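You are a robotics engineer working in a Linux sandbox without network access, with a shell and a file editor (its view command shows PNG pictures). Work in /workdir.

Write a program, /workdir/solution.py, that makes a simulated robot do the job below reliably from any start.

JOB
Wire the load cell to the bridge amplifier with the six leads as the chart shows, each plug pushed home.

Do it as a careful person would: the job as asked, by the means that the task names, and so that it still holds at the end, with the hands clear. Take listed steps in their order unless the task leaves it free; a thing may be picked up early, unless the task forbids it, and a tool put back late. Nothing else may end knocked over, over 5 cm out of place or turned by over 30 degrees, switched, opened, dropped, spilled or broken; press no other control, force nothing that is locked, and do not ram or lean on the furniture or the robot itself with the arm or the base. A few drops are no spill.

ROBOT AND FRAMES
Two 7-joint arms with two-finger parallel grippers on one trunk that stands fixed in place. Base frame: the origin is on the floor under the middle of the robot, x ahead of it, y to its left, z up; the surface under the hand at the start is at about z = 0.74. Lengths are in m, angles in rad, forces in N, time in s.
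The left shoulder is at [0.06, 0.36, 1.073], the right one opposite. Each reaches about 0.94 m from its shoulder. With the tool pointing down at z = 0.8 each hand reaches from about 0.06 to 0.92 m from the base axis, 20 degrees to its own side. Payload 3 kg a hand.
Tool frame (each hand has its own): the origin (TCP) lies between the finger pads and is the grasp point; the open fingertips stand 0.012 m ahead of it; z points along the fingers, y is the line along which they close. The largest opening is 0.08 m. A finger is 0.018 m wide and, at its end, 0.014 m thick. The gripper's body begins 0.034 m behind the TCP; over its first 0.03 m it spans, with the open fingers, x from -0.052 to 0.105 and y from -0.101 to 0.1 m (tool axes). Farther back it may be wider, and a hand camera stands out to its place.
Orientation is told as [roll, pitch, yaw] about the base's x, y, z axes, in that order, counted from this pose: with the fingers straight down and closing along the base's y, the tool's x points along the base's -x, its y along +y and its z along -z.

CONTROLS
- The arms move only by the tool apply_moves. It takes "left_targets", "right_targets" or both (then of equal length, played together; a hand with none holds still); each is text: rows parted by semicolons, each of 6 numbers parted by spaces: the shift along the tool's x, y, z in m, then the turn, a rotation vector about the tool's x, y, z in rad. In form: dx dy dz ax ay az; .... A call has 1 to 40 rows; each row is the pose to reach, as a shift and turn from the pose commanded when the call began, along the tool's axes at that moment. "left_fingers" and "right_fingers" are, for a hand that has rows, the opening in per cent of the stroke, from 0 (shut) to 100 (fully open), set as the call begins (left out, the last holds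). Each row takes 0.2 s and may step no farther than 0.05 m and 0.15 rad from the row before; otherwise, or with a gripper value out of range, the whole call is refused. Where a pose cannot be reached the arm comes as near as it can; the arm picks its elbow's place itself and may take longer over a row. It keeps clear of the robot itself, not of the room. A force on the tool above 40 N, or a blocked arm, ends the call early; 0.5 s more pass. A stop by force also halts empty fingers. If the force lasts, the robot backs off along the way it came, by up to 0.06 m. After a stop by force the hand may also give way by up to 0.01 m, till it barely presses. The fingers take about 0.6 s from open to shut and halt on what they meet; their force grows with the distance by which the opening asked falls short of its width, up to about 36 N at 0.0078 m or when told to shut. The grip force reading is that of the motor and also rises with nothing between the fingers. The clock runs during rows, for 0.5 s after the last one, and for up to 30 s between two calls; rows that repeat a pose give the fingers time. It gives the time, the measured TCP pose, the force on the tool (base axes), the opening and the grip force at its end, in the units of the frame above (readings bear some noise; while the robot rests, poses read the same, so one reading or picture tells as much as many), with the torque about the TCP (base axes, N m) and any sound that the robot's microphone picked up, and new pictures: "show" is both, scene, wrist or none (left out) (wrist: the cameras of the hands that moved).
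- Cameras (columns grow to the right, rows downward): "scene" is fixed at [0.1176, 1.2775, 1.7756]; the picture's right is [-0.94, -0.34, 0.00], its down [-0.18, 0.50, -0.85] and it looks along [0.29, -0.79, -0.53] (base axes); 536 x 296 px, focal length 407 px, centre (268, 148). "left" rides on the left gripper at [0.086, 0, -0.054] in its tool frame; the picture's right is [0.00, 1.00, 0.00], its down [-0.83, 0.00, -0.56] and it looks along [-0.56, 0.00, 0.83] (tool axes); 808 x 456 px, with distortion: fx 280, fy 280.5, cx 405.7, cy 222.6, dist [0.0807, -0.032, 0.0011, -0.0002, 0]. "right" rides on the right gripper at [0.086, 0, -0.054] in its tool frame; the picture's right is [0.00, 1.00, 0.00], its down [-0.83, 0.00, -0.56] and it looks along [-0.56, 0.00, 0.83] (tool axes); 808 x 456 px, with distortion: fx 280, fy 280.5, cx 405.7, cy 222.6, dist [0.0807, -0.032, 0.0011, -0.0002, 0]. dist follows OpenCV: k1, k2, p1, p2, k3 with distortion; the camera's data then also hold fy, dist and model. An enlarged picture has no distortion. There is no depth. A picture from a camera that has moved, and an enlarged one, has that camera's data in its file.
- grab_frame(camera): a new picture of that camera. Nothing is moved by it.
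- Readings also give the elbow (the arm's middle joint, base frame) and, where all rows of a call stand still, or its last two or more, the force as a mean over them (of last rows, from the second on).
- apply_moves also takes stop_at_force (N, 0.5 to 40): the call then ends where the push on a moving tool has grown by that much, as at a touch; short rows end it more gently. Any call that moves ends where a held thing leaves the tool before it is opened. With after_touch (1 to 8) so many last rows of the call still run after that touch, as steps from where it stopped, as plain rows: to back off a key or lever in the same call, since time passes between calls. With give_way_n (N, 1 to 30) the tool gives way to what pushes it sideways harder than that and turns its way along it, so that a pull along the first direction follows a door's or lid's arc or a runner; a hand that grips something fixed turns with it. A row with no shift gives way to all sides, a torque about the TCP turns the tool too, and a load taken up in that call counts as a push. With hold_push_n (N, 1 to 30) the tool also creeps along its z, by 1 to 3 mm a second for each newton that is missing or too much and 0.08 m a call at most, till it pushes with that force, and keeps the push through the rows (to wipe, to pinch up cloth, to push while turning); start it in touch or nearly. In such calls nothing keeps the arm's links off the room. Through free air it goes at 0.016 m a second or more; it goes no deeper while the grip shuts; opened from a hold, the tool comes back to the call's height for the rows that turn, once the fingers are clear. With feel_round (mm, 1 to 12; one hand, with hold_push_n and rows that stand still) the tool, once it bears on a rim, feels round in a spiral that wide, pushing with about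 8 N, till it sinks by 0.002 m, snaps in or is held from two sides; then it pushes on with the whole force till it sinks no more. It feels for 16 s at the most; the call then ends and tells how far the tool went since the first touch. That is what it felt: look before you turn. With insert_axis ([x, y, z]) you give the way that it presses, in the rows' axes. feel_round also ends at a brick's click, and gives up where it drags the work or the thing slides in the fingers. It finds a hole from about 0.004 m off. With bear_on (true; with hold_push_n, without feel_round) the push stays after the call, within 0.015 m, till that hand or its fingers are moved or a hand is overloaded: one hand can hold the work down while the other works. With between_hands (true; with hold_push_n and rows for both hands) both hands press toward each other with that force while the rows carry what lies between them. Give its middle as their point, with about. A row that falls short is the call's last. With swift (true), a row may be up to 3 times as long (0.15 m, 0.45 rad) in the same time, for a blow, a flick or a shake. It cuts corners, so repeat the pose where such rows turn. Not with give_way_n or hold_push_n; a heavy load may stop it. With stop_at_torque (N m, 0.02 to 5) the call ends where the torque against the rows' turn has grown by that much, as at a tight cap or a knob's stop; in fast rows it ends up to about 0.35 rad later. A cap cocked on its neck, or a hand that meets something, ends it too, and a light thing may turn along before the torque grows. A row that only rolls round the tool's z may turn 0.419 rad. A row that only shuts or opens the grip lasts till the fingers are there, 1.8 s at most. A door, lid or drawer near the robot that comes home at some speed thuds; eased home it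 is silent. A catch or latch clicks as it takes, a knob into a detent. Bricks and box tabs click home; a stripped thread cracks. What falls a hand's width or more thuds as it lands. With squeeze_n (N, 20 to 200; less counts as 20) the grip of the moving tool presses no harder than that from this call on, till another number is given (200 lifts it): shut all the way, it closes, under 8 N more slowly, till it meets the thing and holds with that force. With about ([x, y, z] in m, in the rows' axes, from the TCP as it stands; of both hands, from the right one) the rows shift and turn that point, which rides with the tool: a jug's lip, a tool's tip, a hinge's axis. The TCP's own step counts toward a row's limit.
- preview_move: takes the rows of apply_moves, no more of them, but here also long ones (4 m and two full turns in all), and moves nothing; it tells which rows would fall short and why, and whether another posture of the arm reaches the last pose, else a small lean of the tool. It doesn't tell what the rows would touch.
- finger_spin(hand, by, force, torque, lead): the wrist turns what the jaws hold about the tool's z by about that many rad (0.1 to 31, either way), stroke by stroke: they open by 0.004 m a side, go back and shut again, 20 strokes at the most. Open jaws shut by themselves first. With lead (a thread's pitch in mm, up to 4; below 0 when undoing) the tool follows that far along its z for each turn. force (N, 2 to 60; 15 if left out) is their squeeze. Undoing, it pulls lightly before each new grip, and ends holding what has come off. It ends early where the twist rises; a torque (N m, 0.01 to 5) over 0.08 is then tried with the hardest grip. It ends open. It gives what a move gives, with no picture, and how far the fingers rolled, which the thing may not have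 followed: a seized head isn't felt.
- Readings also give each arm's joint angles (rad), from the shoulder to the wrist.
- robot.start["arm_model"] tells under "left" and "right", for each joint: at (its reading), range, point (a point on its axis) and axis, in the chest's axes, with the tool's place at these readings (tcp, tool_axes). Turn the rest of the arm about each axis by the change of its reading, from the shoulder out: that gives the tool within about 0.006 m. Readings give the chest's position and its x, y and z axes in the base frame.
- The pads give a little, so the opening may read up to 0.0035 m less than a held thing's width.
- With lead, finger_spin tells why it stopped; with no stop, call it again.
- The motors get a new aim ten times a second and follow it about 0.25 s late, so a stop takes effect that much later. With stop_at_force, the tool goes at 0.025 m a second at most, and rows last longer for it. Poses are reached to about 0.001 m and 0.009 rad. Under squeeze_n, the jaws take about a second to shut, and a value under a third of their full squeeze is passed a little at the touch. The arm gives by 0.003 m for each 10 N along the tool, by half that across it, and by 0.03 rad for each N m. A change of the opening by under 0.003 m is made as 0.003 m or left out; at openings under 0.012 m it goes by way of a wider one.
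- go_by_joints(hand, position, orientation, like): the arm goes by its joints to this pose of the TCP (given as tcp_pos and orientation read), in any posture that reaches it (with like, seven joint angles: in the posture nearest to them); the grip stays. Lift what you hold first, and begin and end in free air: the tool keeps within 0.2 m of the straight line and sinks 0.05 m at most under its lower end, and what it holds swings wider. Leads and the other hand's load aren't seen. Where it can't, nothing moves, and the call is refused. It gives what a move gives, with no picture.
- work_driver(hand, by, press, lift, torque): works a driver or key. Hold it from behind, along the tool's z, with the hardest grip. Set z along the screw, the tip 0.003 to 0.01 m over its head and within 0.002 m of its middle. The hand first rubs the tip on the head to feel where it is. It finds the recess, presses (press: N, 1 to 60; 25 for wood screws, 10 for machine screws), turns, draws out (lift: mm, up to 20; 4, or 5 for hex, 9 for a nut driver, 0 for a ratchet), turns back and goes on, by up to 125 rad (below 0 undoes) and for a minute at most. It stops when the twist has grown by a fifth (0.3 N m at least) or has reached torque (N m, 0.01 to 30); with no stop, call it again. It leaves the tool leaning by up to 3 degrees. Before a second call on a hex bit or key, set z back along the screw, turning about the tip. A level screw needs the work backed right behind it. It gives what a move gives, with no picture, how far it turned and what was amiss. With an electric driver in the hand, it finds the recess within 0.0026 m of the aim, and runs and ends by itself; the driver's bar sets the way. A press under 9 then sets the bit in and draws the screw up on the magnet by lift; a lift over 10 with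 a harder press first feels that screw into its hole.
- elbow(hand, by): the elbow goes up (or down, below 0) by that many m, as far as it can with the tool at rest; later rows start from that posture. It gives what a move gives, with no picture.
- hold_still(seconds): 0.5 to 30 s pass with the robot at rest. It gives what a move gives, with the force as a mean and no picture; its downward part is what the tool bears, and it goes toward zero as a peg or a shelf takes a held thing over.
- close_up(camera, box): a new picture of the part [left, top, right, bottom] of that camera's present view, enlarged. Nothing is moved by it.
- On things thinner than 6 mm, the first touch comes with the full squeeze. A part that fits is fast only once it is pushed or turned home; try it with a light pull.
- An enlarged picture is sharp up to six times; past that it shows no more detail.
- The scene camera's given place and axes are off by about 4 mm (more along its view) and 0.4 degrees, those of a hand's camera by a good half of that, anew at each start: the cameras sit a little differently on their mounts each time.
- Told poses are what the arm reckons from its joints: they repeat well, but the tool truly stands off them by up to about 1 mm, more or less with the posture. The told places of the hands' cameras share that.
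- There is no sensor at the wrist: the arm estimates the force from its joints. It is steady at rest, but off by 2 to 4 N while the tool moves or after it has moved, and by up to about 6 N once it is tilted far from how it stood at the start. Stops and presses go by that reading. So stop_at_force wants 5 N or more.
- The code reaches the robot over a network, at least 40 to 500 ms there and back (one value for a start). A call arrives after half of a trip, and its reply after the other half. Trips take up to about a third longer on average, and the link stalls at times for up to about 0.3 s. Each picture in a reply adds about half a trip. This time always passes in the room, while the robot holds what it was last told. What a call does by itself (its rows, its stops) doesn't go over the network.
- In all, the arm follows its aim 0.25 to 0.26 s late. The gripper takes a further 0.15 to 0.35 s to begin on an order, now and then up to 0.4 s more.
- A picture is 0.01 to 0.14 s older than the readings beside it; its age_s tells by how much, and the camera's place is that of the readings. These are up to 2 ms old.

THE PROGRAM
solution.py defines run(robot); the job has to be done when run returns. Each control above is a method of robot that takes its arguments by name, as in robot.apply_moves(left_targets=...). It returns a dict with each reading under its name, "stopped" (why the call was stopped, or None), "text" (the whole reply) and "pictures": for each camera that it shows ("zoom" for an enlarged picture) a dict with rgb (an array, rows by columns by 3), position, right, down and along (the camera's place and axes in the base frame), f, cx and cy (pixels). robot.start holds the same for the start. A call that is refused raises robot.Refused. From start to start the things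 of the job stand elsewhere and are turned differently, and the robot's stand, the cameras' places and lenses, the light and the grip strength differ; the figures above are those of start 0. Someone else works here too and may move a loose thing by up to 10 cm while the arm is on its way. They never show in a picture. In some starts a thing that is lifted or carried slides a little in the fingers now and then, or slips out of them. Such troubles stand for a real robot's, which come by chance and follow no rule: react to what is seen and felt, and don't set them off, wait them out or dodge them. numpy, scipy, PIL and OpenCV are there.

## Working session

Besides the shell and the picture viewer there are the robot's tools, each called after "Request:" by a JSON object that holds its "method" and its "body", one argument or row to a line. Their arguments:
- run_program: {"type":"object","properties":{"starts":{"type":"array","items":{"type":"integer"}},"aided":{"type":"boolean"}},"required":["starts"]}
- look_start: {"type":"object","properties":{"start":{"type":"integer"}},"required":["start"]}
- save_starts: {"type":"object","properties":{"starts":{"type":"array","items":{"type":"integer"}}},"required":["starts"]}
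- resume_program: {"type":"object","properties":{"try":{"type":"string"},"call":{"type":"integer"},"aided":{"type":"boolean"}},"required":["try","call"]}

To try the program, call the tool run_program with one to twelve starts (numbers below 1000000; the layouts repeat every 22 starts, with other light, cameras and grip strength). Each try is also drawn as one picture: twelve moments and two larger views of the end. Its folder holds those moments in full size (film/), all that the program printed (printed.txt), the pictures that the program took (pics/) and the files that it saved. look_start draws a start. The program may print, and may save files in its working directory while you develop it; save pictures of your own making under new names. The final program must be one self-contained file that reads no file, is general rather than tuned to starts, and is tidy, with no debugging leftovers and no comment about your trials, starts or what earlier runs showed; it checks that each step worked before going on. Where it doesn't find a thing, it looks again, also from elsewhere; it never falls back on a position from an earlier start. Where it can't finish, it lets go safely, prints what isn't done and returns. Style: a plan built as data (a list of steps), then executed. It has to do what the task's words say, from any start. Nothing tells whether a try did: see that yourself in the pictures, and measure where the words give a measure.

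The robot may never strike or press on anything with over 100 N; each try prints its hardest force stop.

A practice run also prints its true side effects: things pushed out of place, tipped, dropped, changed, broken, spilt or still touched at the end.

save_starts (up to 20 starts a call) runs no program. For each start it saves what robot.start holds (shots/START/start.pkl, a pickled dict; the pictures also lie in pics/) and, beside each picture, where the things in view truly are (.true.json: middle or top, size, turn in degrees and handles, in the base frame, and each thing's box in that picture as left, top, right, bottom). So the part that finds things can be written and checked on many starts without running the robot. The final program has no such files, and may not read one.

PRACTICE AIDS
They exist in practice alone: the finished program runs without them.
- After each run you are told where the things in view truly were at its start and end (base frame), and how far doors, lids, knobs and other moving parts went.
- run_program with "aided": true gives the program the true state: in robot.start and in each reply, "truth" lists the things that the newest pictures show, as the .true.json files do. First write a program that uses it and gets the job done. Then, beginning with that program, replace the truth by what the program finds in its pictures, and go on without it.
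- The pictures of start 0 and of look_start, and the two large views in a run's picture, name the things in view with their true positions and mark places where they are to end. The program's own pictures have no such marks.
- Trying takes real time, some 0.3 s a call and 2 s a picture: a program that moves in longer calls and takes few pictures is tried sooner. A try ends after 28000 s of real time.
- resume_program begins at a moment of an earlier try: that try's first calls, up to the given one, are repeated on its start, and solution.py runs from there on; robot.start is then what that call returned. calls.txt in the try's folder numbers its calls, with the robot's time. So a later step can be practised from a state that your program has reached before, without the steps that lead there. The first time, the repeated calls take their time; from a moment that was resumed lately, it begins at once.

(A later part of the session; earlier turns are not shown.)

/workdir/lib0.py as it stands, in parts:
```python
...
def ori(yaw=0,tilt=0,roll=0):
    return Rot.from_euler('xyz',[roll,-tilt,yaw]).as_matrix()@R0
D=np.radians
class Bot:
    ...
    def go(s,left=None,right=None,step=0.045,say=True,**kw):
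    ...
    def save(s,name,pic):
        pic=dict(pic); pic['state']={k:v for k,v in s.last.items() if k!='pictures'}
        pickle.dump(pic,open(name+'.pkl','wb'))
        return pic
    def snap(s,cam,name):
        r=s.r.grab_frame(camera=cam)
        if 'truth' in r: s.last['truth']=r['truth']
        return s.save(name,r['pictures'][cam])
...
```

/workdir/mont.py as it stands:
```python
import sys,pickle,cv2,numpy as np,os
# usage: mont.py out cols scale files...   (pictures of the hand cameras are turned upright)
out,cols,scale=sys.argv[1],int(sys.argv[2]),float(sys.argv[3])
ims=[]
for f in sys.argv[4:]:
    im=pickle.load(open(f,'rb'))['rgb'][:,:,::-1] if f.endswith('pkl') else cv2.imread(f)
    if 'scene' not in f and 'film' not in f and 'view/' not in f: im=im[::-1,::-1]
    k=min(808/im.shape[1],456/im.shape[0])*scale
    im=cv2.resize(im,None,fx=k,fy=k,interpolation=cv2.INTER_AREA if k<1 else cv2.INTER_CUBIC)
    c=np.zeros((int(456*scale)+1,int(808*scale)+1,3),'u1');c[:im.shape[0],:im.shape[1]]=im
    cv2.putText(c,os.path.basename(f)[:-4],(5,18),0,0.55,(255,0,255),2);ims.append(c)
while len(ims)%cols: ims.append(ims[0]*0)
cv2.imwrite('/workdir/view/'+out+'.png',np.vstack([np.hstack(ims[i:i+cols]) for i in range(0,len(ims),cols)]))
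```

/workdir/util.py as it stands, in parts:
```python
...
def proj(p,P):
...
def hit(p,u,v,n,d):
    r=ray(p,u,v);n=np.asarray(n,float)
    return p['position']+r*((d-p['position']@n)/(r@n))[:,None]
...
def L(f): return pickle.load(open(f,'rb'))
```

View /workdir/view/a.png

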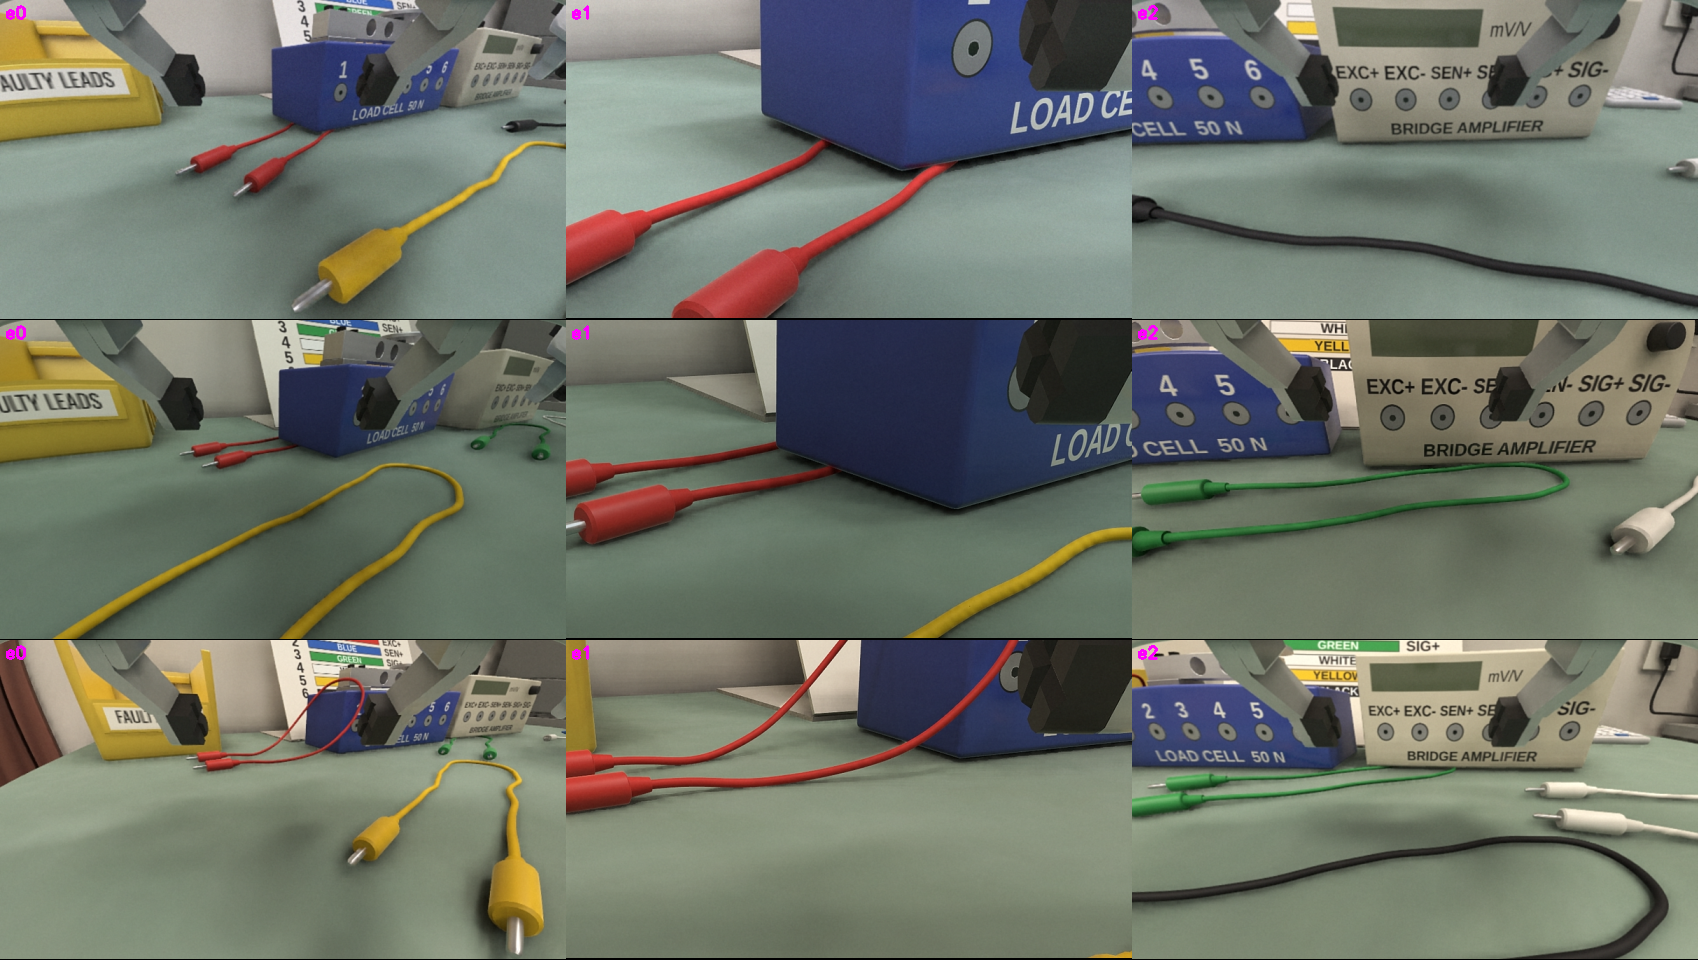

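```bash
cd /workdir
cat > t_pull.py <<'E'
def short(T): return [(t['centre'],t.get('yaw'),t.get('tilt')) for t in T if t['name'] in('load cell stand',)]
def tr(b,name=None):
    r=b.r.close_up(camera='right',box=[250,100,750,382])
    if name: b.save(name,r['pictures']['zoom'])
    return r['truth']
def run(robot):
    b=Bot(robot)
    T=robot.start['truth']
    pl=sorted([np.array(t['centre']) for t in T if t['name']=='red plug'],key=lambda c:c[0])
    ld=[t for t in T if t['name']=='red lead'][0]
    c=pl[0]; e=min([np.array(ld['corners'][0]),np.array(ld['corners'][-1])],key=lambda e:np.linalg.norm(e-c))
    d=c-e;d[2]=0;d/=np.linalg.norm(d)
    yaw=np.arctan2(d[1],d[0])-np.pi
    R=ori(yaw,0); g=c-d*0.004; g[2]=0.7535
    b.go(left=(g+[0,0,0.12],R),right=([0.66,-0.02,0.90],ori(D(40),D(15))),left_fingers=35,say=False)
    print(short(tr(b,'d0')))
    b.go(left=(g,R),step=0.02,say=False)
    b.go(left=(None,None),left_fingers=0,say=False)
    EL=D(ELEV)
    u=d*np.cos(EL)+np.array([0,0,np.sin(EL)])
    R=ori(yaw,-min(EL,D(30)))
    anchor=g-d*FREE
    b.go(left=(anchor+u*FREE*0.9,R),step=0.01,say=False)
    for i in range(1,21):
        r=b.go(left=(anchor+u*(FREE*0.9+0.015*i),R),step=0.004,say=False)
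        print(i,r['left_wrist_force'],r['left_grip_width'],(r['stopped'] or '')[:30],[l for l in r['text'].split('\n') if l.startswith('heard')],short(tr(b,'d%d'%(i//4))) if i%4==0 else '')
E
(cat util.py lib0.py t_pull.py; echo "ELEV=55;FREE=0.09") > solution.py
```

```text
(no output)
```

Request:
{"method": "run_program", "body": {
  "starts": [0,21],
  "aided": true
}}

```text
start 0: the program ran to its end; ended at 38 s after 30 calls; force stops 0; side effects: lc red lead a is still touched; picture: runs/008_start0/film.png
truly, at the start (base frame, m): red lead middle [0.766, 0.161, 0.742]; red plug middle [0.667, 0.263, 0.746], turned 41.0 degrees; red plug middle [0.705, 0.289, 0.746], turned -150.0 degrees; blue lead middle [0.507, -0.464, 0.742]; blue plug middle [0.511, -0.322, 0.746], turned 7.0 degrees; blue plug middle [0.557, -0.331, 0.746], turned 165.0 degrees; green lead middle [0.547, -0.172, 0.743]; green plug middle [0.506, -0.036, 0.746], turned 9.0 degrees; green plug middle [0.551, -0.032, 0.746], turned 8.0 degrees; white lead middle [0.683, -0.475, 0.742]; white plug middle [0.645, -0.338, 0.746], turned -178.0 degrees; white plug middle [0.691, -0.333, 0.746], turned -180.0 degrees; yellow lead middle [0.593, 0.114, 0.742]; yellow plug middle [0.553, 0.25, 0.746], turned 169.0 degrees; yellow plug middle [0.598, 0.256, 0.746], turned 15.0 degrees; black lead middle [0.607, -0.149, 0.742]
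truly, at the end (base frame, m): red lead middle [0.691, 0.258, 0.857]; red plug middle [0.592, 0.372, 1.06], turned 122.0 degrees; red plug middle [0.742, 0.287, 0.746], turned -146.0 degrees; blue lead middle [0.507, -0.464, 0.742]; blue plug middle [0.511, -0.322, 0.746], turned 7.0 degrees; blue plug middle [0.557, -0.331, 0.746], turned 165.0 degrees; green lead middle [0.547, -0.172, 0.743]; green plug middle [0.506, -0.036, 0.746], turned 9.0 degrees; green plug middle [0.551, -0.032, 0.746], turned 8.0 degrees; white lead middle [0.683, -0.475, 0.742]; white plug middle [0.645, -0.338, 0.746], turned -178.0 degrees; white plug middle [0.691, -0.333, 0.746], turned -180.0 degrees; yellow lead middle [0.593, 0.114, 0.742]; yellow plug middle [0.553, 0.25, 0.746], turned 169.0 degrees; yellow plug middle [0.598, 0.256, 0.746], turned 15.0 degrees; black lead middle [0.607, -0.149, 0.742]
[]
1 [2.6, -4.2, -5.9] 0.0105  [] 
2 [5.1, -10.4, -9.9] 0.0105  [] 
3 [3.6, -9.8, -11.2] 0.0105  [] 
4 [4.8, -9.4, -11.4] 0.0105  [] []
5 [4.3, -9.7, -9.0] 0.0105  [] 
6 [5.0, -8.9, -10.4] 0.0105  [] 
7 [4.1, -9.1, -10.4] 0.0105  [] 
8 [4.1, -8.5, -11.4] 0.0105  [] []
9 [5.4, -7.5, -11.7] 0.0105  [] 
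10 [3.2, -7.2, -10.5] 0.0105  [] 
11 [4.3, -6.2, -9.3] 0.0105  [] 
12 [4.6, -6.5, -11.5] 0.0105  [] []
13 [3.7, -7.3, -9.3] 0.0105  [] 
14 [1.8, -6.1, -8.5] 0.0105  [] 
15 [3.4, -5.6, -7.7] 0.0105  [] 
16 [5.5, -7.6, -12.0] 0.0105  [] []
17 [7.8, -8.6, -12.8] 0.0105  [] 
18 [6.9, -10.2, -15.3] 0.0105  [] 
19 [5.8, -11.4, -14.6] 0.0105  [] 
20 [6.6, -9.7, -13.5] 0.0105  [] []

start 21: the program ran to its end; ended at 40 s after 30 calls; force stops 0; side effects: lc red lead a is still touched; picture: runs/008_start21/film.png
truly, at the start (base frame, m): red lead middle [0.79, 0.085, 0.742]; red plug middle [0.742, 0.218, 0.746], turned 16.0 degrees; red plug middle [0.788, 0.226, 0.746], turned -176.0 degrees; blue lead middle [0.552, -0.339, 0.742]; blue plug middle [0.505, -0.206, 0.746], turned 29.0 degrees; blue plug middle [0.551, -0.197, 0.746], turned -173.0 degrees; green lead middle [0.657, -0.162, 0.742]; green plug middle [0.626, -0.023, 0.746], turned 177.0 degrees; green plug middle [0.672, -0.02, 0.746], turned 174.0 degrees; white lead middle [0.645, -0.443, 0.743]; white plug middle [0.626, -0.303, 0.746], turned -172.0 degrees; white plug middle [0.672, -0.304, 0.746], turned 167.0 degrees; yellow lead middle [0.468, 0.131, 0.742]; yellow plug middle [0.506, 0.268, 0.746], turned 143.0 degrees; yellow plug middle [0.548, 0.248, 0.746], turned -19.0 degrees; black lead middle [0.63, -0.283, 0.743]
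truly, at the end (base frame, m): red lead middle [0.763, 0.2, 0.858]; red plug middle [0.719, 0.348, 1.061], turned 99.0 degrees; red plug middle [0.875, 0.157, 0.746], turned 140.0 degrees; blue lead middle [0.552, -0.339, 0.742]; blue plug middle [0.505, -0.206, 0.746], turned 29.0 degrees; blue plug middle [0.551, -0.197, 0.746], turned -173.0 degrees; green lead middle [0.657, -0.162, 0.742]; green plug middle [0.626, -0.023, 0.746], turned 177.0 degrees; green plug middle [0.672, -0.02, 0.746], turned 174.0 degrees; white lead middle [0.645, -0.443, 0.743]; white plug middle [0.626, -0.303, 0.746], turned -172.0 degrees; white plug middle [0.672, -0.304, 0.746], turned 167.0 degrees; yellow lead middle [0.468, 0.131, 0.742]; yellow plug middle [0.506, 0.268, 0.746], turned 143.0 degrees; yellow plug middle [0.548, 0.248, 0.746], turned -19.0 degrees; black lead middle [0.63, -0.283, 0.743]
[]
1 [-0.4, -4.6, -13.8] 0.0105  [] 
2 [0.2, -6.5, -14.1] 0.0105  [] 
3 [-0.8, -7.2, -15.4] 0.0105  [] 
4 [1.3, -7.2, -14.8] 0.0105  [] []
5 [1.2, -7.9, -15.0] 0.0105  [] 
6 [2.6, -6.3, -13.1] 0.0105  [] 
7 [2.1, -7.7, -14.1] 0.0105  [] 
8 [0.2, -6.7, -12.7] 0.0105  [] []
9 [2.5, -7.0, -12.6] 0.0105  [] 
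10 [1.4, -6.3, -13.5] 0.0105  [] 
11 [2.9, -7.2, -12.7] 0.0105  [] 
12 [1.4, -7.5, -13.0] 0.0105  [] []
13 [-0.2, -6.0, -13.2] 0.0105  [] 
14 [1.8, -6.3, -13.1] 0.0105  [] 
15 [0.9, -5.0, -12.9] 0.0105  [] 
16 [1.5, -7.2, -12.1] 0.0105  [] []
17 [1.1, -7.4, -14.2] 0.0105  [] 
18 [1.5, -7.1, -15.9] 0.0105  [] 
19 [3.7, -8.0, -14.9] 0.0105  [] 
20 [1.9, -8.0, -15.2] 0.0105  [] []
```

```bash
cd /workdir; python3 mont.py a 3 0.5 $(for d in $(ls runs | tail -2); do ls runs/$d/d?.pkl; done)
```

```text
(no output)
```

View /workdir/view/a.png

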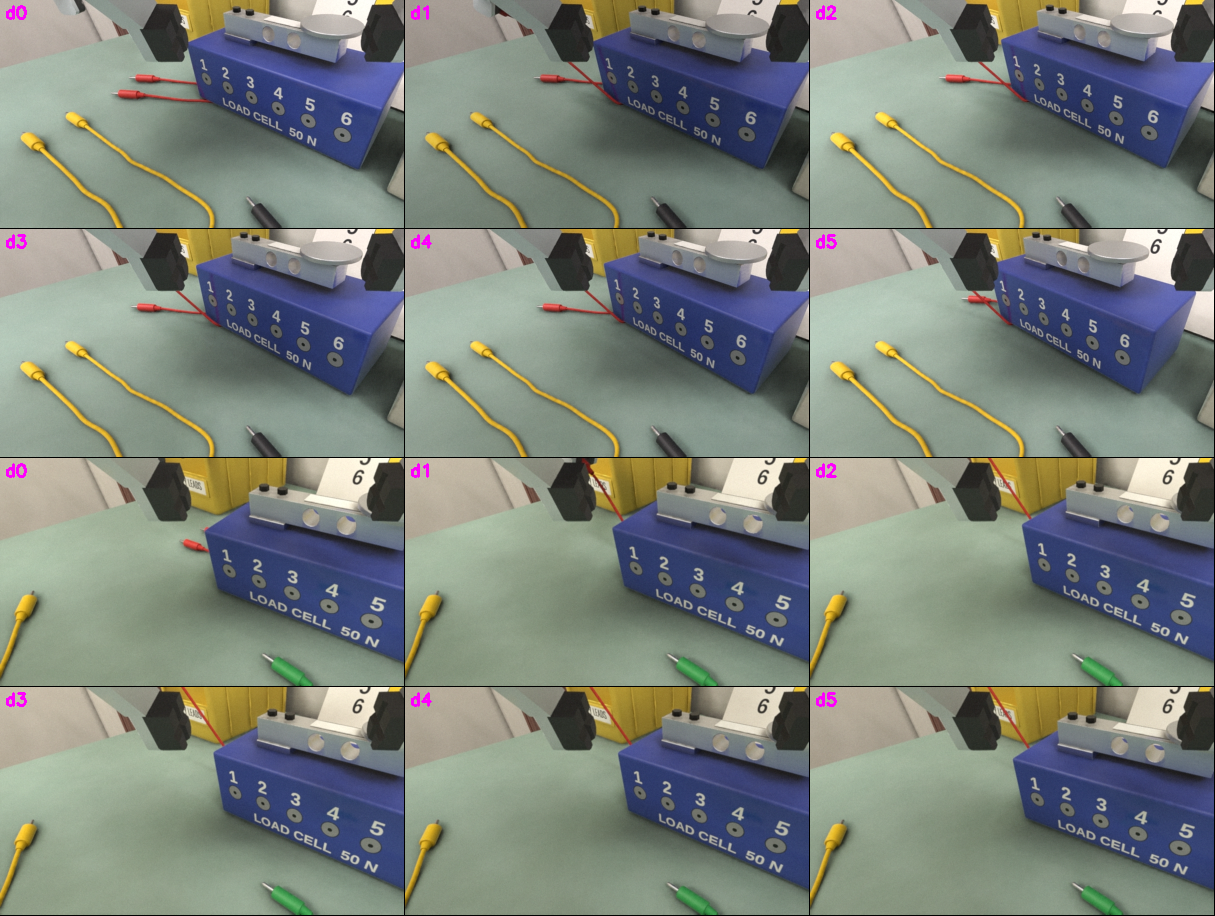

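```bash
cd /workdir
cat > kin.py <<'E'
import numpy as np, pickle
from scipy.spatial.transform import Rotation as Rot
from scipy.optimize import least_squares
AM=pickle.load(open('/workdir/shots/0/start.pkl','rb'))['arm_model']
def fk(h,q):
    m=AM[h];R=np.eye(3);t=np.array([0,0,1.073]);P=[]
    for a,p,d in zip(m['axis'],m['point'],np.asarray(q)-m['at']):
        p=np.array(p);P.append(t+R@p)
        Q=Rot.from_rotvec(np.array(a)*d).as_matrix();t=t+R@(p-Q@p);R=R@Q
    return t+R@m['tcp'],R@np.array(m['tool_axes']).T,P
def ik(h,p,R,q0=None):
    m=AM[h];lo,hi=np.array(m['range']).T
    def f(q):
        a,B,_=fk(h,q);return np.r_[a-p,0.2*Rot.from_matrix(B@R.T).as_rotvec()]
    r=least_squares(f,m['at'] if q0 is None else q0,bounds=(lo,hi),max_nfev=60);return r.x,np.linalg.norm(r.fun)
E
python3 - <<'E'
from util import *
from lib0 import *
from kin import *
np.set_printoptions(precision=4,suppress=True)
print(fk('right',[0.763, 0.775, -0.417, 1.983, 0.991, 0.077, -0.431])[0])
for P,y,t in [([0.79,0.09,0.84],90,0),([0.79,0.09,0.84],90,30),([0.85,0.15,0.84],90,30),([0.85,0.15,0.84],90,50),([0.85,0.15,0.84],90,70),([0.75,0.25,0.79],0,25),([0.75,0.15,0.79],0,25),([0.83,0.15,0.84],30,60)]:
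    print(P,y,t,ik('right',np.array(P),ori(D(y),D(t))))
d='runs/003_start2/'
c=L(d+'a_cell.pkl');s=L(d+'a_sidez.pkl')
Rz=Rot.from_euler('z',3,degrees=True).as_matrix();C=np.array([0.776,0.152,0.74])
n=Rz[:,0]
for off in (-0.012,):
  for nm,(x,y) in dict(beam_bl=(186,136),beam_tl=(176,95),beam_br=(410,134),beam_tr=(411,96),plat_l=(343,82),plat_r=(433,82)).items():
    print(nm,Rz.T@(hit(c,807-x,455-y,n,n@C+(off if 'beam' in nm else 0))[0]-C))
for nm,(x,y) in dict(tl=(96,163),tr=(511,158),bl=(155,276),br=(491,263)).items():
    print(nm,Rz.T@(hit(c,807-x,455-y,n,n@C-0.05)[0]-C))
p=L('runs/008_start0/d0.pkl');cv2.imwrite('view/a.png',cv2.resize(p['rgb'][::-1,::-1,::-1][:200,400:],None,fx=2.5,fy=2.5,interpolation=cv2.INTER_CUBIC))
E
```

```text
[ 0.6909 -0.213   0.7907]
[0.79, 0.09, 0.84] 90 0 (array([ 0.5537,  1.3673, -0.0047,  0.4669,  0.0048,  1.1839, -1.0193]), np.float64(0.03608004139601264))
[0.79, 0.09, 0.84] 90 30 (array([ 0.342 ,  1.4429,  0.4843,  0.4667,  0.0081,  1.0333, -1.2142]), np.float64(0.004685849582214764))
[0.85, 0.15, 0.84] 90 30 (array([ 0.3914,  1.4668,  0.4765,  0.4667,  0.0081,  0.8142, -1.182 ]), np.float64(0.06922429478792215))
[0.85, 0.15, 0.84] 90 50 (array([ 0.2899,  1.5624,  0.8219,  0.4667,  0.0369,  0.7408, -1.3921]), np.float64(0.058573781424443624))
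[0.85, 0.15, 0.84] 90 70 (array([ 0.2445,  1.6548,  1.0354,  0.443 ,  0.2517,  0.7385, -1.6772]), np.float64(0.05643071933245478))
[0.75, 0.25, 0.79] 0 25 (array([ 0.8507,  1.5123, -0.3341,  0.4669,  0.0025,  0.7428,  0.878 ]), np.float64(0.052763922623623935))
[0.75, 0.15, 0.79] 0 25 (array([ 0.5836,  1.4201,  0.2599,  0.5948, -0.6709,  0.8549,  0.956 ]), np.float64(1.289544953255005e-07))
[0.83, 0.15, 0.84] 30 60 (array([ 0.5658,  1.4048, -0.0533,  0.7835, -0.3855, -0.0612,  0.444 ]), np.float64(0.02212953070794652))
beam_bl [-0.012   0.0911  0.0894]
beam_tl [-0.012   0.0875  0.1137]
beam_br [-0.012  -0.0583  0.0905]
beam_tr [-0.012  -0.0586  0.114 ]
plat_l [-0.     -0.0138  0.1213]
plat_r [-0.     -0.0745  0.121 ]
tl [-0.05    0.1192  0.0831]
tr [-0.05   -0.1169  0.083 ]
bl [-0.05    0.1224  0.0032]
br [-0.05   -0.1179  0.0035]
```

View /workdir/view/a.png

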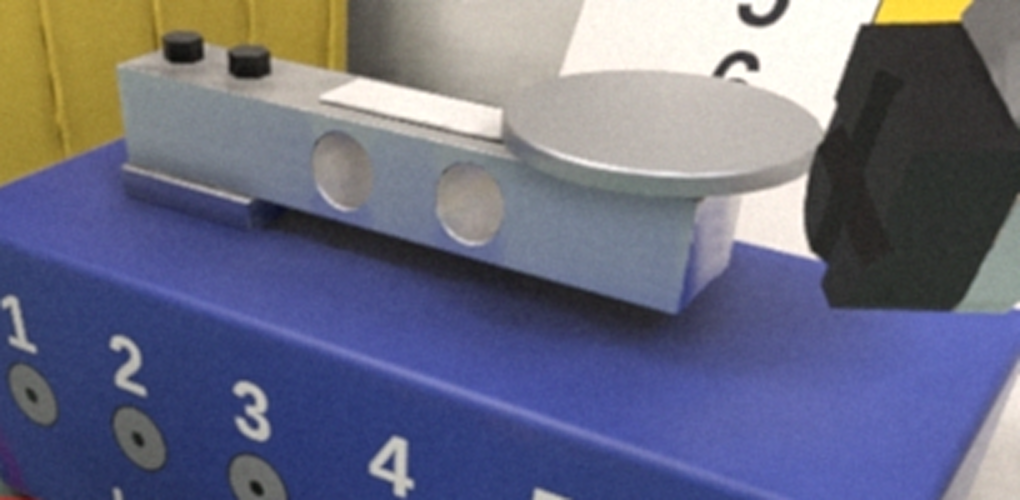

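```bash
cd /workdir
cat >> lib0.py <<'E'
def campose(c,yaw,tilt):
    R=ori(D(yaw),D(tilt));return np.array(c)-R@[0.086,0,-0.054],R
E
cat util.py lib0.py > solution.py; cat >> solution.py <<'E'
TR={}
def zat(b,pic,cam,P,name,w=140):
    u,v=proj(pic,P);u=np.clip(u,w/2,808-w/2);v=np.clip(v,w*.282,456-w*.282)
    r=b.r.close_up(camera=cam,box=[int(x) for x in (u-w/2,v-w*.282,u+w/2,v+w*.282)])
    b.save(name,r['pictures']['zoom']);note(r['truth'])
def note(T):
    for t in T: TR[(t['name'],round(t['centre'][0],2),round(t['centre'][1],2))]=t
def run(robot):
    b=Bot(robot); note(robot.start['truth'])
    b.go(left=campose([0.66,0.22,1.12],0,-34),right=campose([0.66,-0.22,1.12],0,-34),say=False)
    pl=b.snap('left','topl');note(b.last['truth']);pr=b.snap('right','topr');note(b.last['truth'])
    b.go(left=campose([0.55,0.14,0.93],0,25),right=campose([0.55,-0.2,0.93],0,25),say=False)
    q=b.snap('right','frontr');note(b.last['truth'])
    b.go(left=(None,None),say=False)
    q=b.snap('left','frontl');note(b.last['truth'])
    b.go(left=campose([0.55,0.3,1.0],0,25),right=campose([0.58,-0.06,1.02],0,45),say=False)
    q=b.snap('right','chart');note(b.last['truth'])
    json.dump(list(TR.values()),open('truth.json','w'))
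    print(len(TR))
E
```

```text
(no output)
```

Request:
{"method": "run_program", "body": {
  "starts": [0,1,2,3,4,5,6,7,8,9,10],
  "aided": true
}}

```text
start 0: the program ran to its end; ended at 8 s after 9 calls; force stops 0; side effects: none; picture: runs/009_start0/film.png
truly, at the start (base frame, m): red lead middle [0.766, 0.161, 0.742]; red plug middle [0.667, 0.263, 0.746], turned 41.0 degrees; red plug middle [0.705, 0.289, 0.746], turned -150.0 degrees; blue lead middle [0.507, -0.464, 0.742]; blue plug middle [0.511, -0.322, 0.746], turned 7.0 degrees; blue plug middle [0.557, -0.331, 0.746], turned 165.0 degrees; green lead middle [0.547, -0.172, 0.743]; green plug middle [0.506, -0.036, 0.746], turned 9.0 degrees; green plug middle [0.551, -0.032, 0.746], turned 8.0 degrees; white lead middle [0.683, -0.475, 0.742]; white plug middle [0.645, -0.338, 0.746], turned -178.0 degrees; white plug middle [0.691, -0.333, 0.746], turned -180.0 degrees; yellow lead middle [0.593, 0.114, 0.742]; yellow plug middle [0.553, 0.25, 0.746], turned 169.0 degrees; yellow plug middle [0.598, 0.256, 0.746], turned 15.0 degrees; black lead middle [0.607, -0.149, 0.742]
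truly, at the end (base frame, m): red lead middle [0.766, 0.161, 0.742]; red plug middle [0.667, 0.263, 0.746], turned 41.0 degrees; red plug middle [0.705, 0.289, 0.746], turned -150.0 degrees; blue lead middle [0.507, -0.464, 0.742]; green lead middle [0.547, -0.172, 0.743]; yellow lead middle [0.593, 0.114, 0.742]; yellow plug middle [0.598, 0.256, 0.746], turned 15.0 degrees; black lead middle [0.607, -0.149, 0.742]; black plug middle [0.608, -0.008, 0.746], turned 168.0 degrees; black plug middle [0.653, -0.014, 0.746], turned 159.0 degrees; load cell stand middle [0.792, 0.068, 0.802], turned -84.0 degrees; bridge amplifier middle [0.797, -0.199, 0.793], turned -87.0 degrees; wiring chart middle [0.981, -0.084, 0.873], turned -89.0 degrees; parts bin middle [0.953, 0.405, 0.802], turned -87.0 degrees
22

start 1: the program ran to its end; ended at 8 s after 9 calls; force stops 0; side effects: none; picture: runs/009_start1/film.png
truly, at the start (base frame, m): red lead middle [0.721, 0.253, 0.742]; red plug middle [0.732, 0.382, 0.746], turned 87.0 degrees; red plug middle [0.778, 0.387, 0.746], turned -177.0 degrees; blue lead middle [0.537, -0.347, 0.742]; blue plug middle [0.507, -0.209, 0.746], turned 22.0 degrees; blue plug middle [0.553, -0.206, 0.746], turned 180.0 degrees; green lead middle [0.646, -0.104, 0.742]; green plug middle [0.641, 0.038, 0.746], turned 169.0 degrees; green plug middle [0.687, 0.032, 0.746], turned 167.0 degrees; white lead middle [0.784, -0.471, 0.742]; white plug middle [0.742, -0.336, 0.746], turned -176.0 degrees; white plug middle [0.787, -0.329, 0.746], turned -177.0 degrees; yellow lead middle [0.578, 0.274, 0.742]; yellow plug middle [0.515, 0.401, 0.746], turned -175.0 degrees; yellow plug middle [0.559, 0.415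, 0.746], turned 23.0 degrees; black lead middle [0.507, -0.136, 0.742]
truly, at the end (base frame, m): red lead middle [0.721, 0.253, 0.742]; red plug middle [0.732, 0.382, 0.746], turned 87.0 degrees; red plug middle [0.778, 0.387, 0.746], turned -177.0 degrees; green lead middle [0.646, -0.104, 0.742]; green plug middle [0.641, 0.038, 0.746], turned 169.0 degrees; green plug middle [0.687, 0.032, 0.746], turned 167.0 degrees; white lead middle [0.784, -0.471, 0.742]; white plug middle [0.742, -0.336, 0.746], turned -176.0 degrees; white plug middle [0.787, -0.329, 0.746], turned -177.0 degrees; yellow lead middle [0.578, 0.274, 0.742]; black lead middle [0.507, -0.136, 0.742]; bridge amplifier middle [0.802, -0.16, 0.793], turned -90.0 degrees; load cell stand middle [0.787, 0.115, 0.8], turned -86.0 degrees; wiring chart middle [0.977, -0.033, 0.873], turned -89.0 degrees; parts bin middle [0.953, 0.455, 0.802], turned -87.0 degrees
20

start 2: the program ran to its end; ended at 9 s after 9 calls; force stops 0; side effects: none; picture: runs/009_start2/film.png
truly, at the start (base frame, m): red lead middle [0.674, 0.193, 0.742]; red plug middle [0.64, 0.331, 0.746], turned 26.0 degrees; red plug middle [0.686, 0.335, 0.746], turned -179.0 degrees; blue lead middle [0.546, -0.29, 0.742]; blue plug middle [0.544, -0.149, 0.746], turned 10.0 degrees; blue plug middle [0.589, -0.155, 0.746], turned 168.0 degrees; green lead middle [0.663, -0.084, 0.742]; green plug middle [0.62, 0.051, 0.746], turned -176.0 degrees; green plug middle [0.666, 0.058, 0.746], turned -177.0 degrees; white lead middle [0.651, -0.378, 0.742]; white plug middle [0.619, -0.24, 0.746], turned 180.0 degrees; white plug middle [0.665, -0.237, 0.746], turned 178.0 degrees; yellow lead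 middle [0.505, 0.222, 0.742]; yellow plug middle [0.437, 0.347, 0.746], turned -173.0 degrees; yellow plug middle [0.481, 0.362, 0.746], turned 25.0 degrees; black lead middle [0.481, -0.077, 0.742]
truly, at the end (base frame, m): red lead middle [0.674, 0.193, 0.742]; red plug middle [0.64, 0.331, 0.746], turned 26.0 degrees; red plug middle [0.686, 0.335, 0.746], turned -179.0 degrees; blue lead middle [0.546, -0.29, 0.742]; blue plug middle [0.544, -0.149, 0.746], turned 10.0 degrees; blue plug middle [0.589, -0.155, 0.746], turned 168.0 degrees; green lead middle [0.663, -0.084, 0.742]; green plug middle [0.62, 0.051, 0.746], turned -176.0 degrees; green plug middle [0.666, 0.058, 0.746], turned -177.0 degrees; white lead middle [0.651, -0.378, 0.742]; white plug middle [0.619, -0.24, 0.746], turned 180.0 degrees; white plug middle [0.665, -0.237, 0.746], turned 178.0 degrees; yellow lead middle [0.505, 0.222, 0.742]; black lead middle [0.481, -0.077, 0.742]; black plug middle [0.478, 0.064, 0.746], turned 168.0 degrees; load cell stand middle [0.776, 0.152, 0.8], turned -87.0 degrees
18

start 3: the program ran to its end; ended at 9 s after 9 calls; force stops 0; side effects: none; picture: runs/009_start3/film.png
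truly, at the start (base frame, m): red lead middle [0.819, 0.136, 0.742]; red plug middle [0.748, 0.258, 0.746], turned 23.0 degrees; red plug middle [0.791, 0.275, 0.746], turned -163.0 degrees; blue lead middle [0.57, -0.404, 0.742]; blue plug middle [0.504, -0.279, 0.746], turned 162.0 degrees; blue plug middle [0.547, -0.264, 0.746], turned 9.0 degrees; green lead middle [0.697, -0.157, 0.742]; green plug middle [0.639, -0.027, 0.746], turned -168.0 degrees; green plug middle [0.684, -0.015, 0.746], turned -166.0 degrees; white lead middle [0.696, -0.382, 0.742]; white plug middle [0.609, -0.27, 0.746], turned -155.0 degrees; white plug middle [0.649, -0.248, 0.746], turned -157.0 degrees; yellow lead middle [0.636, 0.208, 0.742]; yellow plug middle [0.567, 0.324, 0.746], turned -153.0 degrees; yellow plug middle [0.605, 0.349, 0.746], turned 38.0 degrees; black lead middle [0.533, -0.183, 0.742]
truly, at the end (base frame, m): red lead middle [0.819, 0.136, 0.742]; red plug middle [0.748, 0.258, 0.746], turned 23.0 degrees; red plug middle [0.791, 0.275, 0.746], turned -163.0 degrees; blue lead middle [0.57, -0.404, 0.742]; blue plug middle [0.504, -0.279, 0.746], turned 162.0 degrees; blue plug middle [0.547, -0.264, 0.746], turned 9.0 degrees; green lead middle [0.697, -0.157, 0.742]; green plug middle [0.639, -0.027, 0.746], turned -168.0 degrees; green plug middle [0.684, -0.015, 0.746], turned -166.0 degrees; white lead middle [0.696, -0.382, 0.742]; yellow lead middle [0.636, 0.208, 0.742]; yellow plug middle [0.567, 0.324, 0.746], turned -153.0 degrees; yellow plug middle [0.605, 0.349, 0.746], turned 38.0 degrees; black plug middle [0.49, -0.047, 0.746], turned -179.0 degrees; load cell stand middle [0.789, 0.053, 0.801], turned -78.0 degrees; bridge amplifier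 middle [0.781, -0.227, 0.794], turned -87.0 degrees
16

start 4: the program ran to its end; ended at 11 s after 9 calls; force stops 0; side effects: none; picture: runs/009_start4/film.png
truly, at the start (base frame, m): red lead middle [0.635, 0.235, 0.742]; red plug middle [0.677, 0.371, 0.746], turned -6.0 degrees; red plug middle [0.719, 0.35, 0.746], turned 150.0 degrees; blue lead middle [0.654, -0.389, 0.743]; blue plug middle [0.561, -0.278, 0.746], turned 36.0 degrees; blue plug middle [0.604, -0.259, 0.746], turned -149.0 degrees; green lead middle [0.64, -0.149, 0.743]; green plug middle [0.565, -0.026, 0.746], turned -173.0 degrees; green plug middle [0.61, -0.018, 0.746], turned -174.0 degrees; white lead middle [0.722, -0.411, 0.743]; white plug middle [0.676, -0.283, 0.746], turned 11.0 degrees; white plug middle [0.719, -0.264, 0.746], turned -174.0 degrees; yellow lead middle [0.427, 0.14, 0.742]; yellow plug middle [0.48, 0.272, 0.746], turned 137.0 degrees; yellow plug middle [0.519, 0.248, 0.746], turned -25.0 degrees; black lead middle [0.57, -0.09, 0.742]
truly, at the end (base frame, m): red lead middle [0.635, 0.235, 0.742]; red plug middle [0.677, 0.371, 0.746], turned -6.0 degrees; red plug middle [0.719, 0.35, 0.746], turned 150.0 degrees; blue lead middle [0.654, -0.389, 0.743]; blue plug middle [0.561, -0.278, 0.746], turned 36.0 degrees; blue plug middle [0.604, -0.259, 0.746], turned -149.0 degrees; green lead middle [0.64, -0.149, 0.743]; green plug middle [0.565, -0.026, 0.746], turned -173.0 degrees; green plug middle [0.61, -0.018, 0.746], turned -174.0 degrees; white lead middle [0.722, -0.411, 0.743]; white plug middle [0.676, -0.283, 0.746], turned 11.0 degrees; white plug middle [0.719, -0.264, 0.746], turned -174.0 degrees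; yellow lead middle [0.427, 0.14, 0.742]; yellow plug middle [0.48, 0.272, 0.746], turned 137.0 degrees; yellow plug middle [0.519, 0.248, 0.746], turned -25.0 degrees; black lead middle [0.57, -0.09, 0.742]
16

start 5: the program ran to its end; ended at 11 s after 9 calls; force stops 0; side effects: none; picture: runs/009_start5/film.png
truly, at the start (base frame, m): red lead middle [0.825, 0.226, 0.775]; red plug middle [0.797, 0.349, 0.746], turned 7.0 degrees; red plug middle [0.844, 0.355, 0.746], turned -175.0 degrees; blue lead middle [0.697, -0.447, 0.744]; blue plug middle [0.601, -0.34, 0.746], turned 15.0 degrees; blue plug middle [0.64, -0.318, 0.746], turned 22.0 degrees; green lead middle [0.773, -0.098, 0.742]; green plug middle [0.696, 0.021, 0.746], turned -159.0 degrees; green plug middle [0.738, 0.039, 0.746], turned -161.0 degrees; white lead middle [0.67, -0.39, 0.743]; white plug middle [0.675, -0.245, 0.746], turned 161.0 degrees; white plug middle [0.721, -0.262, 0.746], turned 7.0 degrees; yellow lead middle [0.647, 0.161, 0.742]; yellow plug middle [0.578, 0.285, 0.746], turned -172.0 degrees; yellow plug middle [0.621, 0.3, 0.746], turned 26.0 degrees; black lead middle [0.623, -0.139, 0.742]
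truly, at the end (base frame, m): red lead middle [0.825, 0.226, 0.775]; red plug middle [0.797, 0.349, 0.746], turned 7.0 degrees; red plug middle [0.844, 0.355, 0.746], turned -175.0 degrees; blue lead middle [0.697, -0.447, 0.744]; green lead middle [0.773, -0.098, 0.742]; green plug middle [0.696, 0.021, 0.746], turned -159.0 degrees; green plug middle [0.738, 0.039, 0.746], turned -161.0 degrees; white lead middle [0.67, -0.39, 0.743]; white plug middle [0.675, -0.245, 0.746], turned 161.0 degrees; white plug middle [0.721, -0.262, 0.746], turned 7.0 degrees; yellow lead middle [0.647, 0.161, 0.742]; yellow plug middle [0.578, 0.285, 0.746], turned -172.0 degrees; yellow plug middle [0.621, 0.3, 0.746], turned 26.0 degrees; black lead middle [0.623, -0.139, 0.742]; black plug middle [0.57, -0.008, 0.746], turned -173.0 degrees; black plug middle [0.614, 0.002, 0.746], turned -175.0 degrees
18

start 6: the program ran to its end; ended at 9 s after 9 calls; force stops 0; side effects: none; picture: runs/009_start6/film.png
truly, at the start (base frame, m): red lead middle [0.71, 0.203, 0.742]; red plug middle [0.701, 0.315, 0.746], turned 145.0 degrees; red plug middle [0.742, 0.338, 0.746], turned -153.0 degrees; blue lead middle [0.689, -0.255, 0.742]; blue plug middle [0.651, -0.118, 0.746], turned 25.0 degrees; blue plug middle [0.697, -0.114, 0.746], turned -177.0 degrees; green lead middle [0.736, -0.047, 0.742]; green plug middle [0.667, 0.077, 0.746], turned -164.0 degrees; green plug middle [0.71, 0.093, 0.746], turned 169.0 degrees; white lead middle [0.754, -0.485, 0.742]; white plug middle [0.737, -0.344, 0.746], turned 174.0 degrees; white plug middle [0.783, -0.346, 0.746], turned 172.0 degrees; yellow lead middle [0.555, 0.28, 0.742]; yellow plug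 middle [0.593, 0.417, 0.746], turned 143.0 degrees; yellow plug middle [0.635, 0.397, 0.746], turned -19.0 degrees; black lead middle [0.54, -0.056, 0.742]
truly, at the end (base frame, m): red lead middle [0.71, 0.203, 0.742]; red plug middle [0.701, 0.315, 0.746], turned 145.0 degrees; red plug middle [0.742, 0.338, 0.746], turned -153.0 degrees; blue lead middle [0.689, -0.255, 0.742]; blue plug middle [0.651, -0.118, 0.746], turned 25.0 degrees; blue plug middle [0.697, -0.114, 0.746], turned -177.0 degrees; green lead middle [0.736, -0.047, 0.742]; green plug middle [0.667, 0.077, 0.746], turned -164.0 degrees; green plug middle [0.71, 0.093, 0.746], turned 169.0 degrees; white lead middle [0.754, -0.485, 0.742]; white plug middle [0.737, -0.344, 0.746], turned 174.0 degrees; white plug middle [0.783, -0.346, 0.746], turned 172.0 degrees; yellow lead middle [0.555, 0.28, 0.742]; yellow plug middle [0.593, 0.417, 0.746], turned 143.0 degrees; yellow plug middle [0.635, 0.397, 0.746], turned -19.0 degrees; black lead middle [0.54, -0.056, 0.742]
16

start 7: the program ran to its end; ended at 10 s after 9 calls; force stops 0; side effects: none; picture: runs/009_start7/film.png
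truly, at the start (base frame, m): red lead middle [0.752, 0.291, 0.742]; red plug middle [0.648, 0.389, 0.746], turned 40.0 degrees; red plug middle [0.685, 0.417, 0.746], turned -147.0 degrees; blue lead middle [0.602, -0.328, 0.743]; blue plug middle [0.504, -0.224, 0.746], turned 35.0 degrees; blue plug middle [0.543, -0.202, 0.746], turned 32.0 degrees; green lead middle [0.627, -0.12, 0.742]; green plug middle [0.605, 0.02, 0.746], turned 174.0 degrees; green plug middle [0.651, 0.02, 0.746], turned 172.0 degrees; white lead middle [0.684, -0.398, 0.743]; white plug middle [0.644, -0.262, 0.746], turned -173.0 degrees; white plug middle [0.69, -0.257, 0.746], turned -176.0 degrees; yellow lead middle [0.544, 0.189, 0.742]; yellow plug middle [0.461, 0.307, 0.746], turned -167.0 degrees; yellow plug middle [0.505, 0.322, 0.746], turned 22.0 degrees; black lead middle [0.446, -0.024, 0.742]
truly, at the end (base frame, m): red lead middle [0.752, 0.291, 0.742]; red plug middle [0.648, 0.389, 0.746], turned 40.0 degrees; red plug middle [0.685, 0.417, 0.746], turned -147.0 degrees; blue lead middle [0.602, -0.328, 0.743]; green lead middle [0.627, -0.12, 0.742]; green plug middle [0.605, 0.02, 0.746], turned 174.0 degrees; green plug middle [0.651, 0.02, 0.746], turned 172.0 degrees; white lead middle [0.684, -0.398, 0.743]; white plug middle [0.69, -0.257, 0.746], turned -176.0 degrees; yellow lead middle [0.544, 0.189, 0.742]; yellow plug middle [0.461, 0.307, 0.746], turned -167.0 degrees; yellow plug middle [0.505, 0.322, 0.746], turned 22.0 degrees; bridge amplifier middle [0.775, -0.159, 0.793], turned -92.0 degrees; load cell stand middle [0.799, 0.112, 0.801], turned -92.0 degrees; wiring chart middle [0.982, -0.023, 0.873], turned -92.0 degrees; parts bin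 middle [0.953, 0.455, 0.802], turned -87.0 degrees
20

start 8: the program ran to its end; ended at 9 s after 9 calls; force stops 0; side effects: none; picture: runs/009_start8/film.png
truly, at the start (base frame, m): red lead middle [0.641, 0.358, 0.742]; red plug middle [0.675, 0.496, 0.746], turned -3.0 degrees; red plug middle [0.717, 0.478, 0.746], turned 154.0 degrees; blue lead middle [0.444, -0.259, 0.742]; blue plug middle [0.496, -0.127, 0.746], turned -12.0 degrees; blue plug middle [0.535, -0.15, 0.746], turned 146.0 degrees; green lead middle [0.662, -0.096, 0.742]; green plug middle [0.623, 0.04, 0.746], turned -177.0 degrees; green plug middle [0.669, 0.046, 0.746], turned -179.0 degrees; white lead middle [0.603, -0.389, 0.742]; white plug middle [0.655, -0.257, 0.746], turned 145.0 degrees; white plug middle [0.695, -0.281, 0.746], turned 143.0 degrees; yellow lead middle [0.389, 0.229, 0.742]; yellow plug middle [0.405, 0.37, 0.746], turned 152.0 degrees; yellow plug middle [0.449, 0.357, 0.746], turned -10.0 degrees; black lead middle [0.474, -0.049, 0.742]
truly, at the end (base frame, m): red lead middle [0.641, 0.358, 0.742]; red plug middle [0.675, 0.496, 0.746], turned -3.0 degrees; red plug middle [0.717, 0.478, 0.746], turned 154.0 degrees; blue lead middle [0.444, -0.259, 0.742]; green lead middle [0.662, -0.096, 0.742]; green plug middle [0.623, 0.04, 0.746], turned -177.0 degrees; green plug middle [0.669, 0.046, 0.746], turned -179.0 degrees; white plug middle [0.655, -0.257, 0.746], turned 145.0 degrees; white plug middle [0.695, -0.281, 0.746], turned 143.0 degrees; yellow lead middle [0.389, 0.229, 0.742]; yellow plug middle [0.405, 0.37, 0.746], turned 152.0 degrees; yellow plug middle [0.449, 0.357, 0.746], turned -10.0 degrees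; black lead middle [0.474, -0.049, 0.742]; black plug middle [0.506, 0.089, 0.746], turned 154.0 degrees; load cell stand middle [0.778, 0.174, 0.8], turned -80.0 degrees; bridge amplifier middle [0.785, -0.108, 0.793], turned -98.0 degrees
19

start 9: the program ran to its end; ended at 7 s after 9 calls; force stops 0; side effects: none; picture: runs/009_start9/film.png
truly, at the start (base frame, m): red lead middle [0.685, 0.271, 0.742]; red plug middle [0.725, 0.408, 0.746], turned -5.0 degrees; red plug middle [0.766, 0.387, 0.746], turned 151.0 degrees; blue lead middle [0.449, -0.44, 0.742]; blue plug middle [0.511, -0.312, 0.746], turned -16.0 degrees; blue plug middle [0.549, -0.338, 0.746], turned 142.0 degrees; green lead middle [0.699, -0.146, 0.742]; green plug middle [0.639, -0.018, 0.746], turned -167.0 degrees; green plug middle [0.683, -0.005, 0.746], turned -167.0 degrees; white lead middle [0.643, -0.403, 0.742]; white plug middle [0.622, -0.263, 0.746], turned 175.0 degrees; white plug middle [0.668, -0.263, 0.746], turned 174.0 degrees; yellow lead middle [0.554, 0.25, 0.742]; yellow plug middle [0.585, 0.389, 0.746], turned 146.0 degrees; yellow plug middle [0.628, 0.372, 0.746], turned -16.0 degrees; black lead middle [0.536, -0.205, 0.742]
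truly, at the end (base frame, m): red lead middle [0.685, 0.271, 0.742]; red plug middle [0.725, 0.408, 0.746], turned -5.0 degrees; red plug middle [0.766, 0.387, 0.746], turned 151.0 degrees; blue lead middle [0.449, -0.44, 0.742]; green lead middle [0.699, -0.146, 0.742]; green plug middle [0.639, -0.018, 0.746], turned -167.0 degrees; green plug middle [0.683, -0.005, 0.746], turned -167.0 degrees; white lead middle [0.643, -0.403, 0.742]; white plug middle [0.668, -0.263, 0.746], turned 174.0 degrees; yellow lead middle [0.554, 0.25, 0.742]; yellow plug middle [0.585, 0.389, 0.746], turned 146.0 degrees; yellow plug middle [0.628, 0.372, 0.746], turned -16.0 degrees; black lead middle [0.536, -0.205, 0.742]; bridge amplifier middle [0.758, -0.191, 0.794], turned -89.0 degrees; load cell stand middle [0.804, 0.065, 0.8], turned -90.0 degrees; wiring chart middle [0.979, -0.067, 0.873], turned -87.0 degrees
19

start 10: the program ran to its end; ended at 8 s after 9 calls; force stops 0; side effects: none; picture: runs/009_start10/film.png
truly, at the start (base frame, m): red lead middle [0.576, 0.152, 0.743]; red plug middle [0.564, 0.293, 0.746], turned -3.0 degrees; red plug middle [0.611, 0.289, 0.746], turned 0.0 degrees; blue lead middle [0.634, -0.349, 0.742]; blue plug middle [0.54, -0.244, 0.746], turned 35.0 degrees; blue plug middle [0.579, -0.219, 0.746], turned -151.0 degrees; green lead middle [0.682, -0.053, 0.742]; green plug middle [0.631, 0.079, 0.746], turned -174.0 degrees; green plug middle [0.676, 0.088, 0.746], turned -176.0 degrees; white lead middle [0.72, -0.366, 0.742]; white plug middle [0.644, -0.246, 0.746], turned -162.0 degrees; white plug middle [0.687, -0.228, 0.746], turned -163.0 degrees; yellow lead middle [0.545, 0.168,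 0.744]; yellow plug middle [0.452, 0.278, 0.746], turned -149.0 degrees; yellow plug middle [0.493, 0.298, 0.746], turned -151.0 degrees; black lead middle [0.545, -0.139, 0.742]
truly, at the end (base frame, m): red lead middle [0.576, 0.152, 0.743]; red plug middle [0.564, 0.293, 0.746], turned -3.0 degrees; red plug middle [0.611, 0.289, 0.746], turned 0.0 degrees; blue lead middle [0.634, -0.349, 0.742]; green lead middle [0.682, -0.053, 0.742]; green plug middle [0.631, 0.079, 0.746], turned -174.0 degrees; green plug middle [0.676, 0.088, 0.746], turned -176.0 degrees; white lead middle [0.72, -0.366, 0.742]; white plug middle [0.687, -0.228, 0.746], turned -163.0 degrees; yellow lead middle [0.545, 0.168, 0.744]; yellow plug middle [0.452, 0.278, 0.746], turned -149.0 degrees; yellow plug middle [0.493, 0.298, 0.746], turned -151.0 degrees; black lead middle [0.545, -0.139, 0.742]; black plug middle [0.539, -0.032, 0.746], turned -152.0 degrees; black plug middle [0.579, -0.008, 0.746], turned -153.0 degrees; bridge amplifier middle [0.802, -0.16, 0.793], turned -90.0 degrees
19
```

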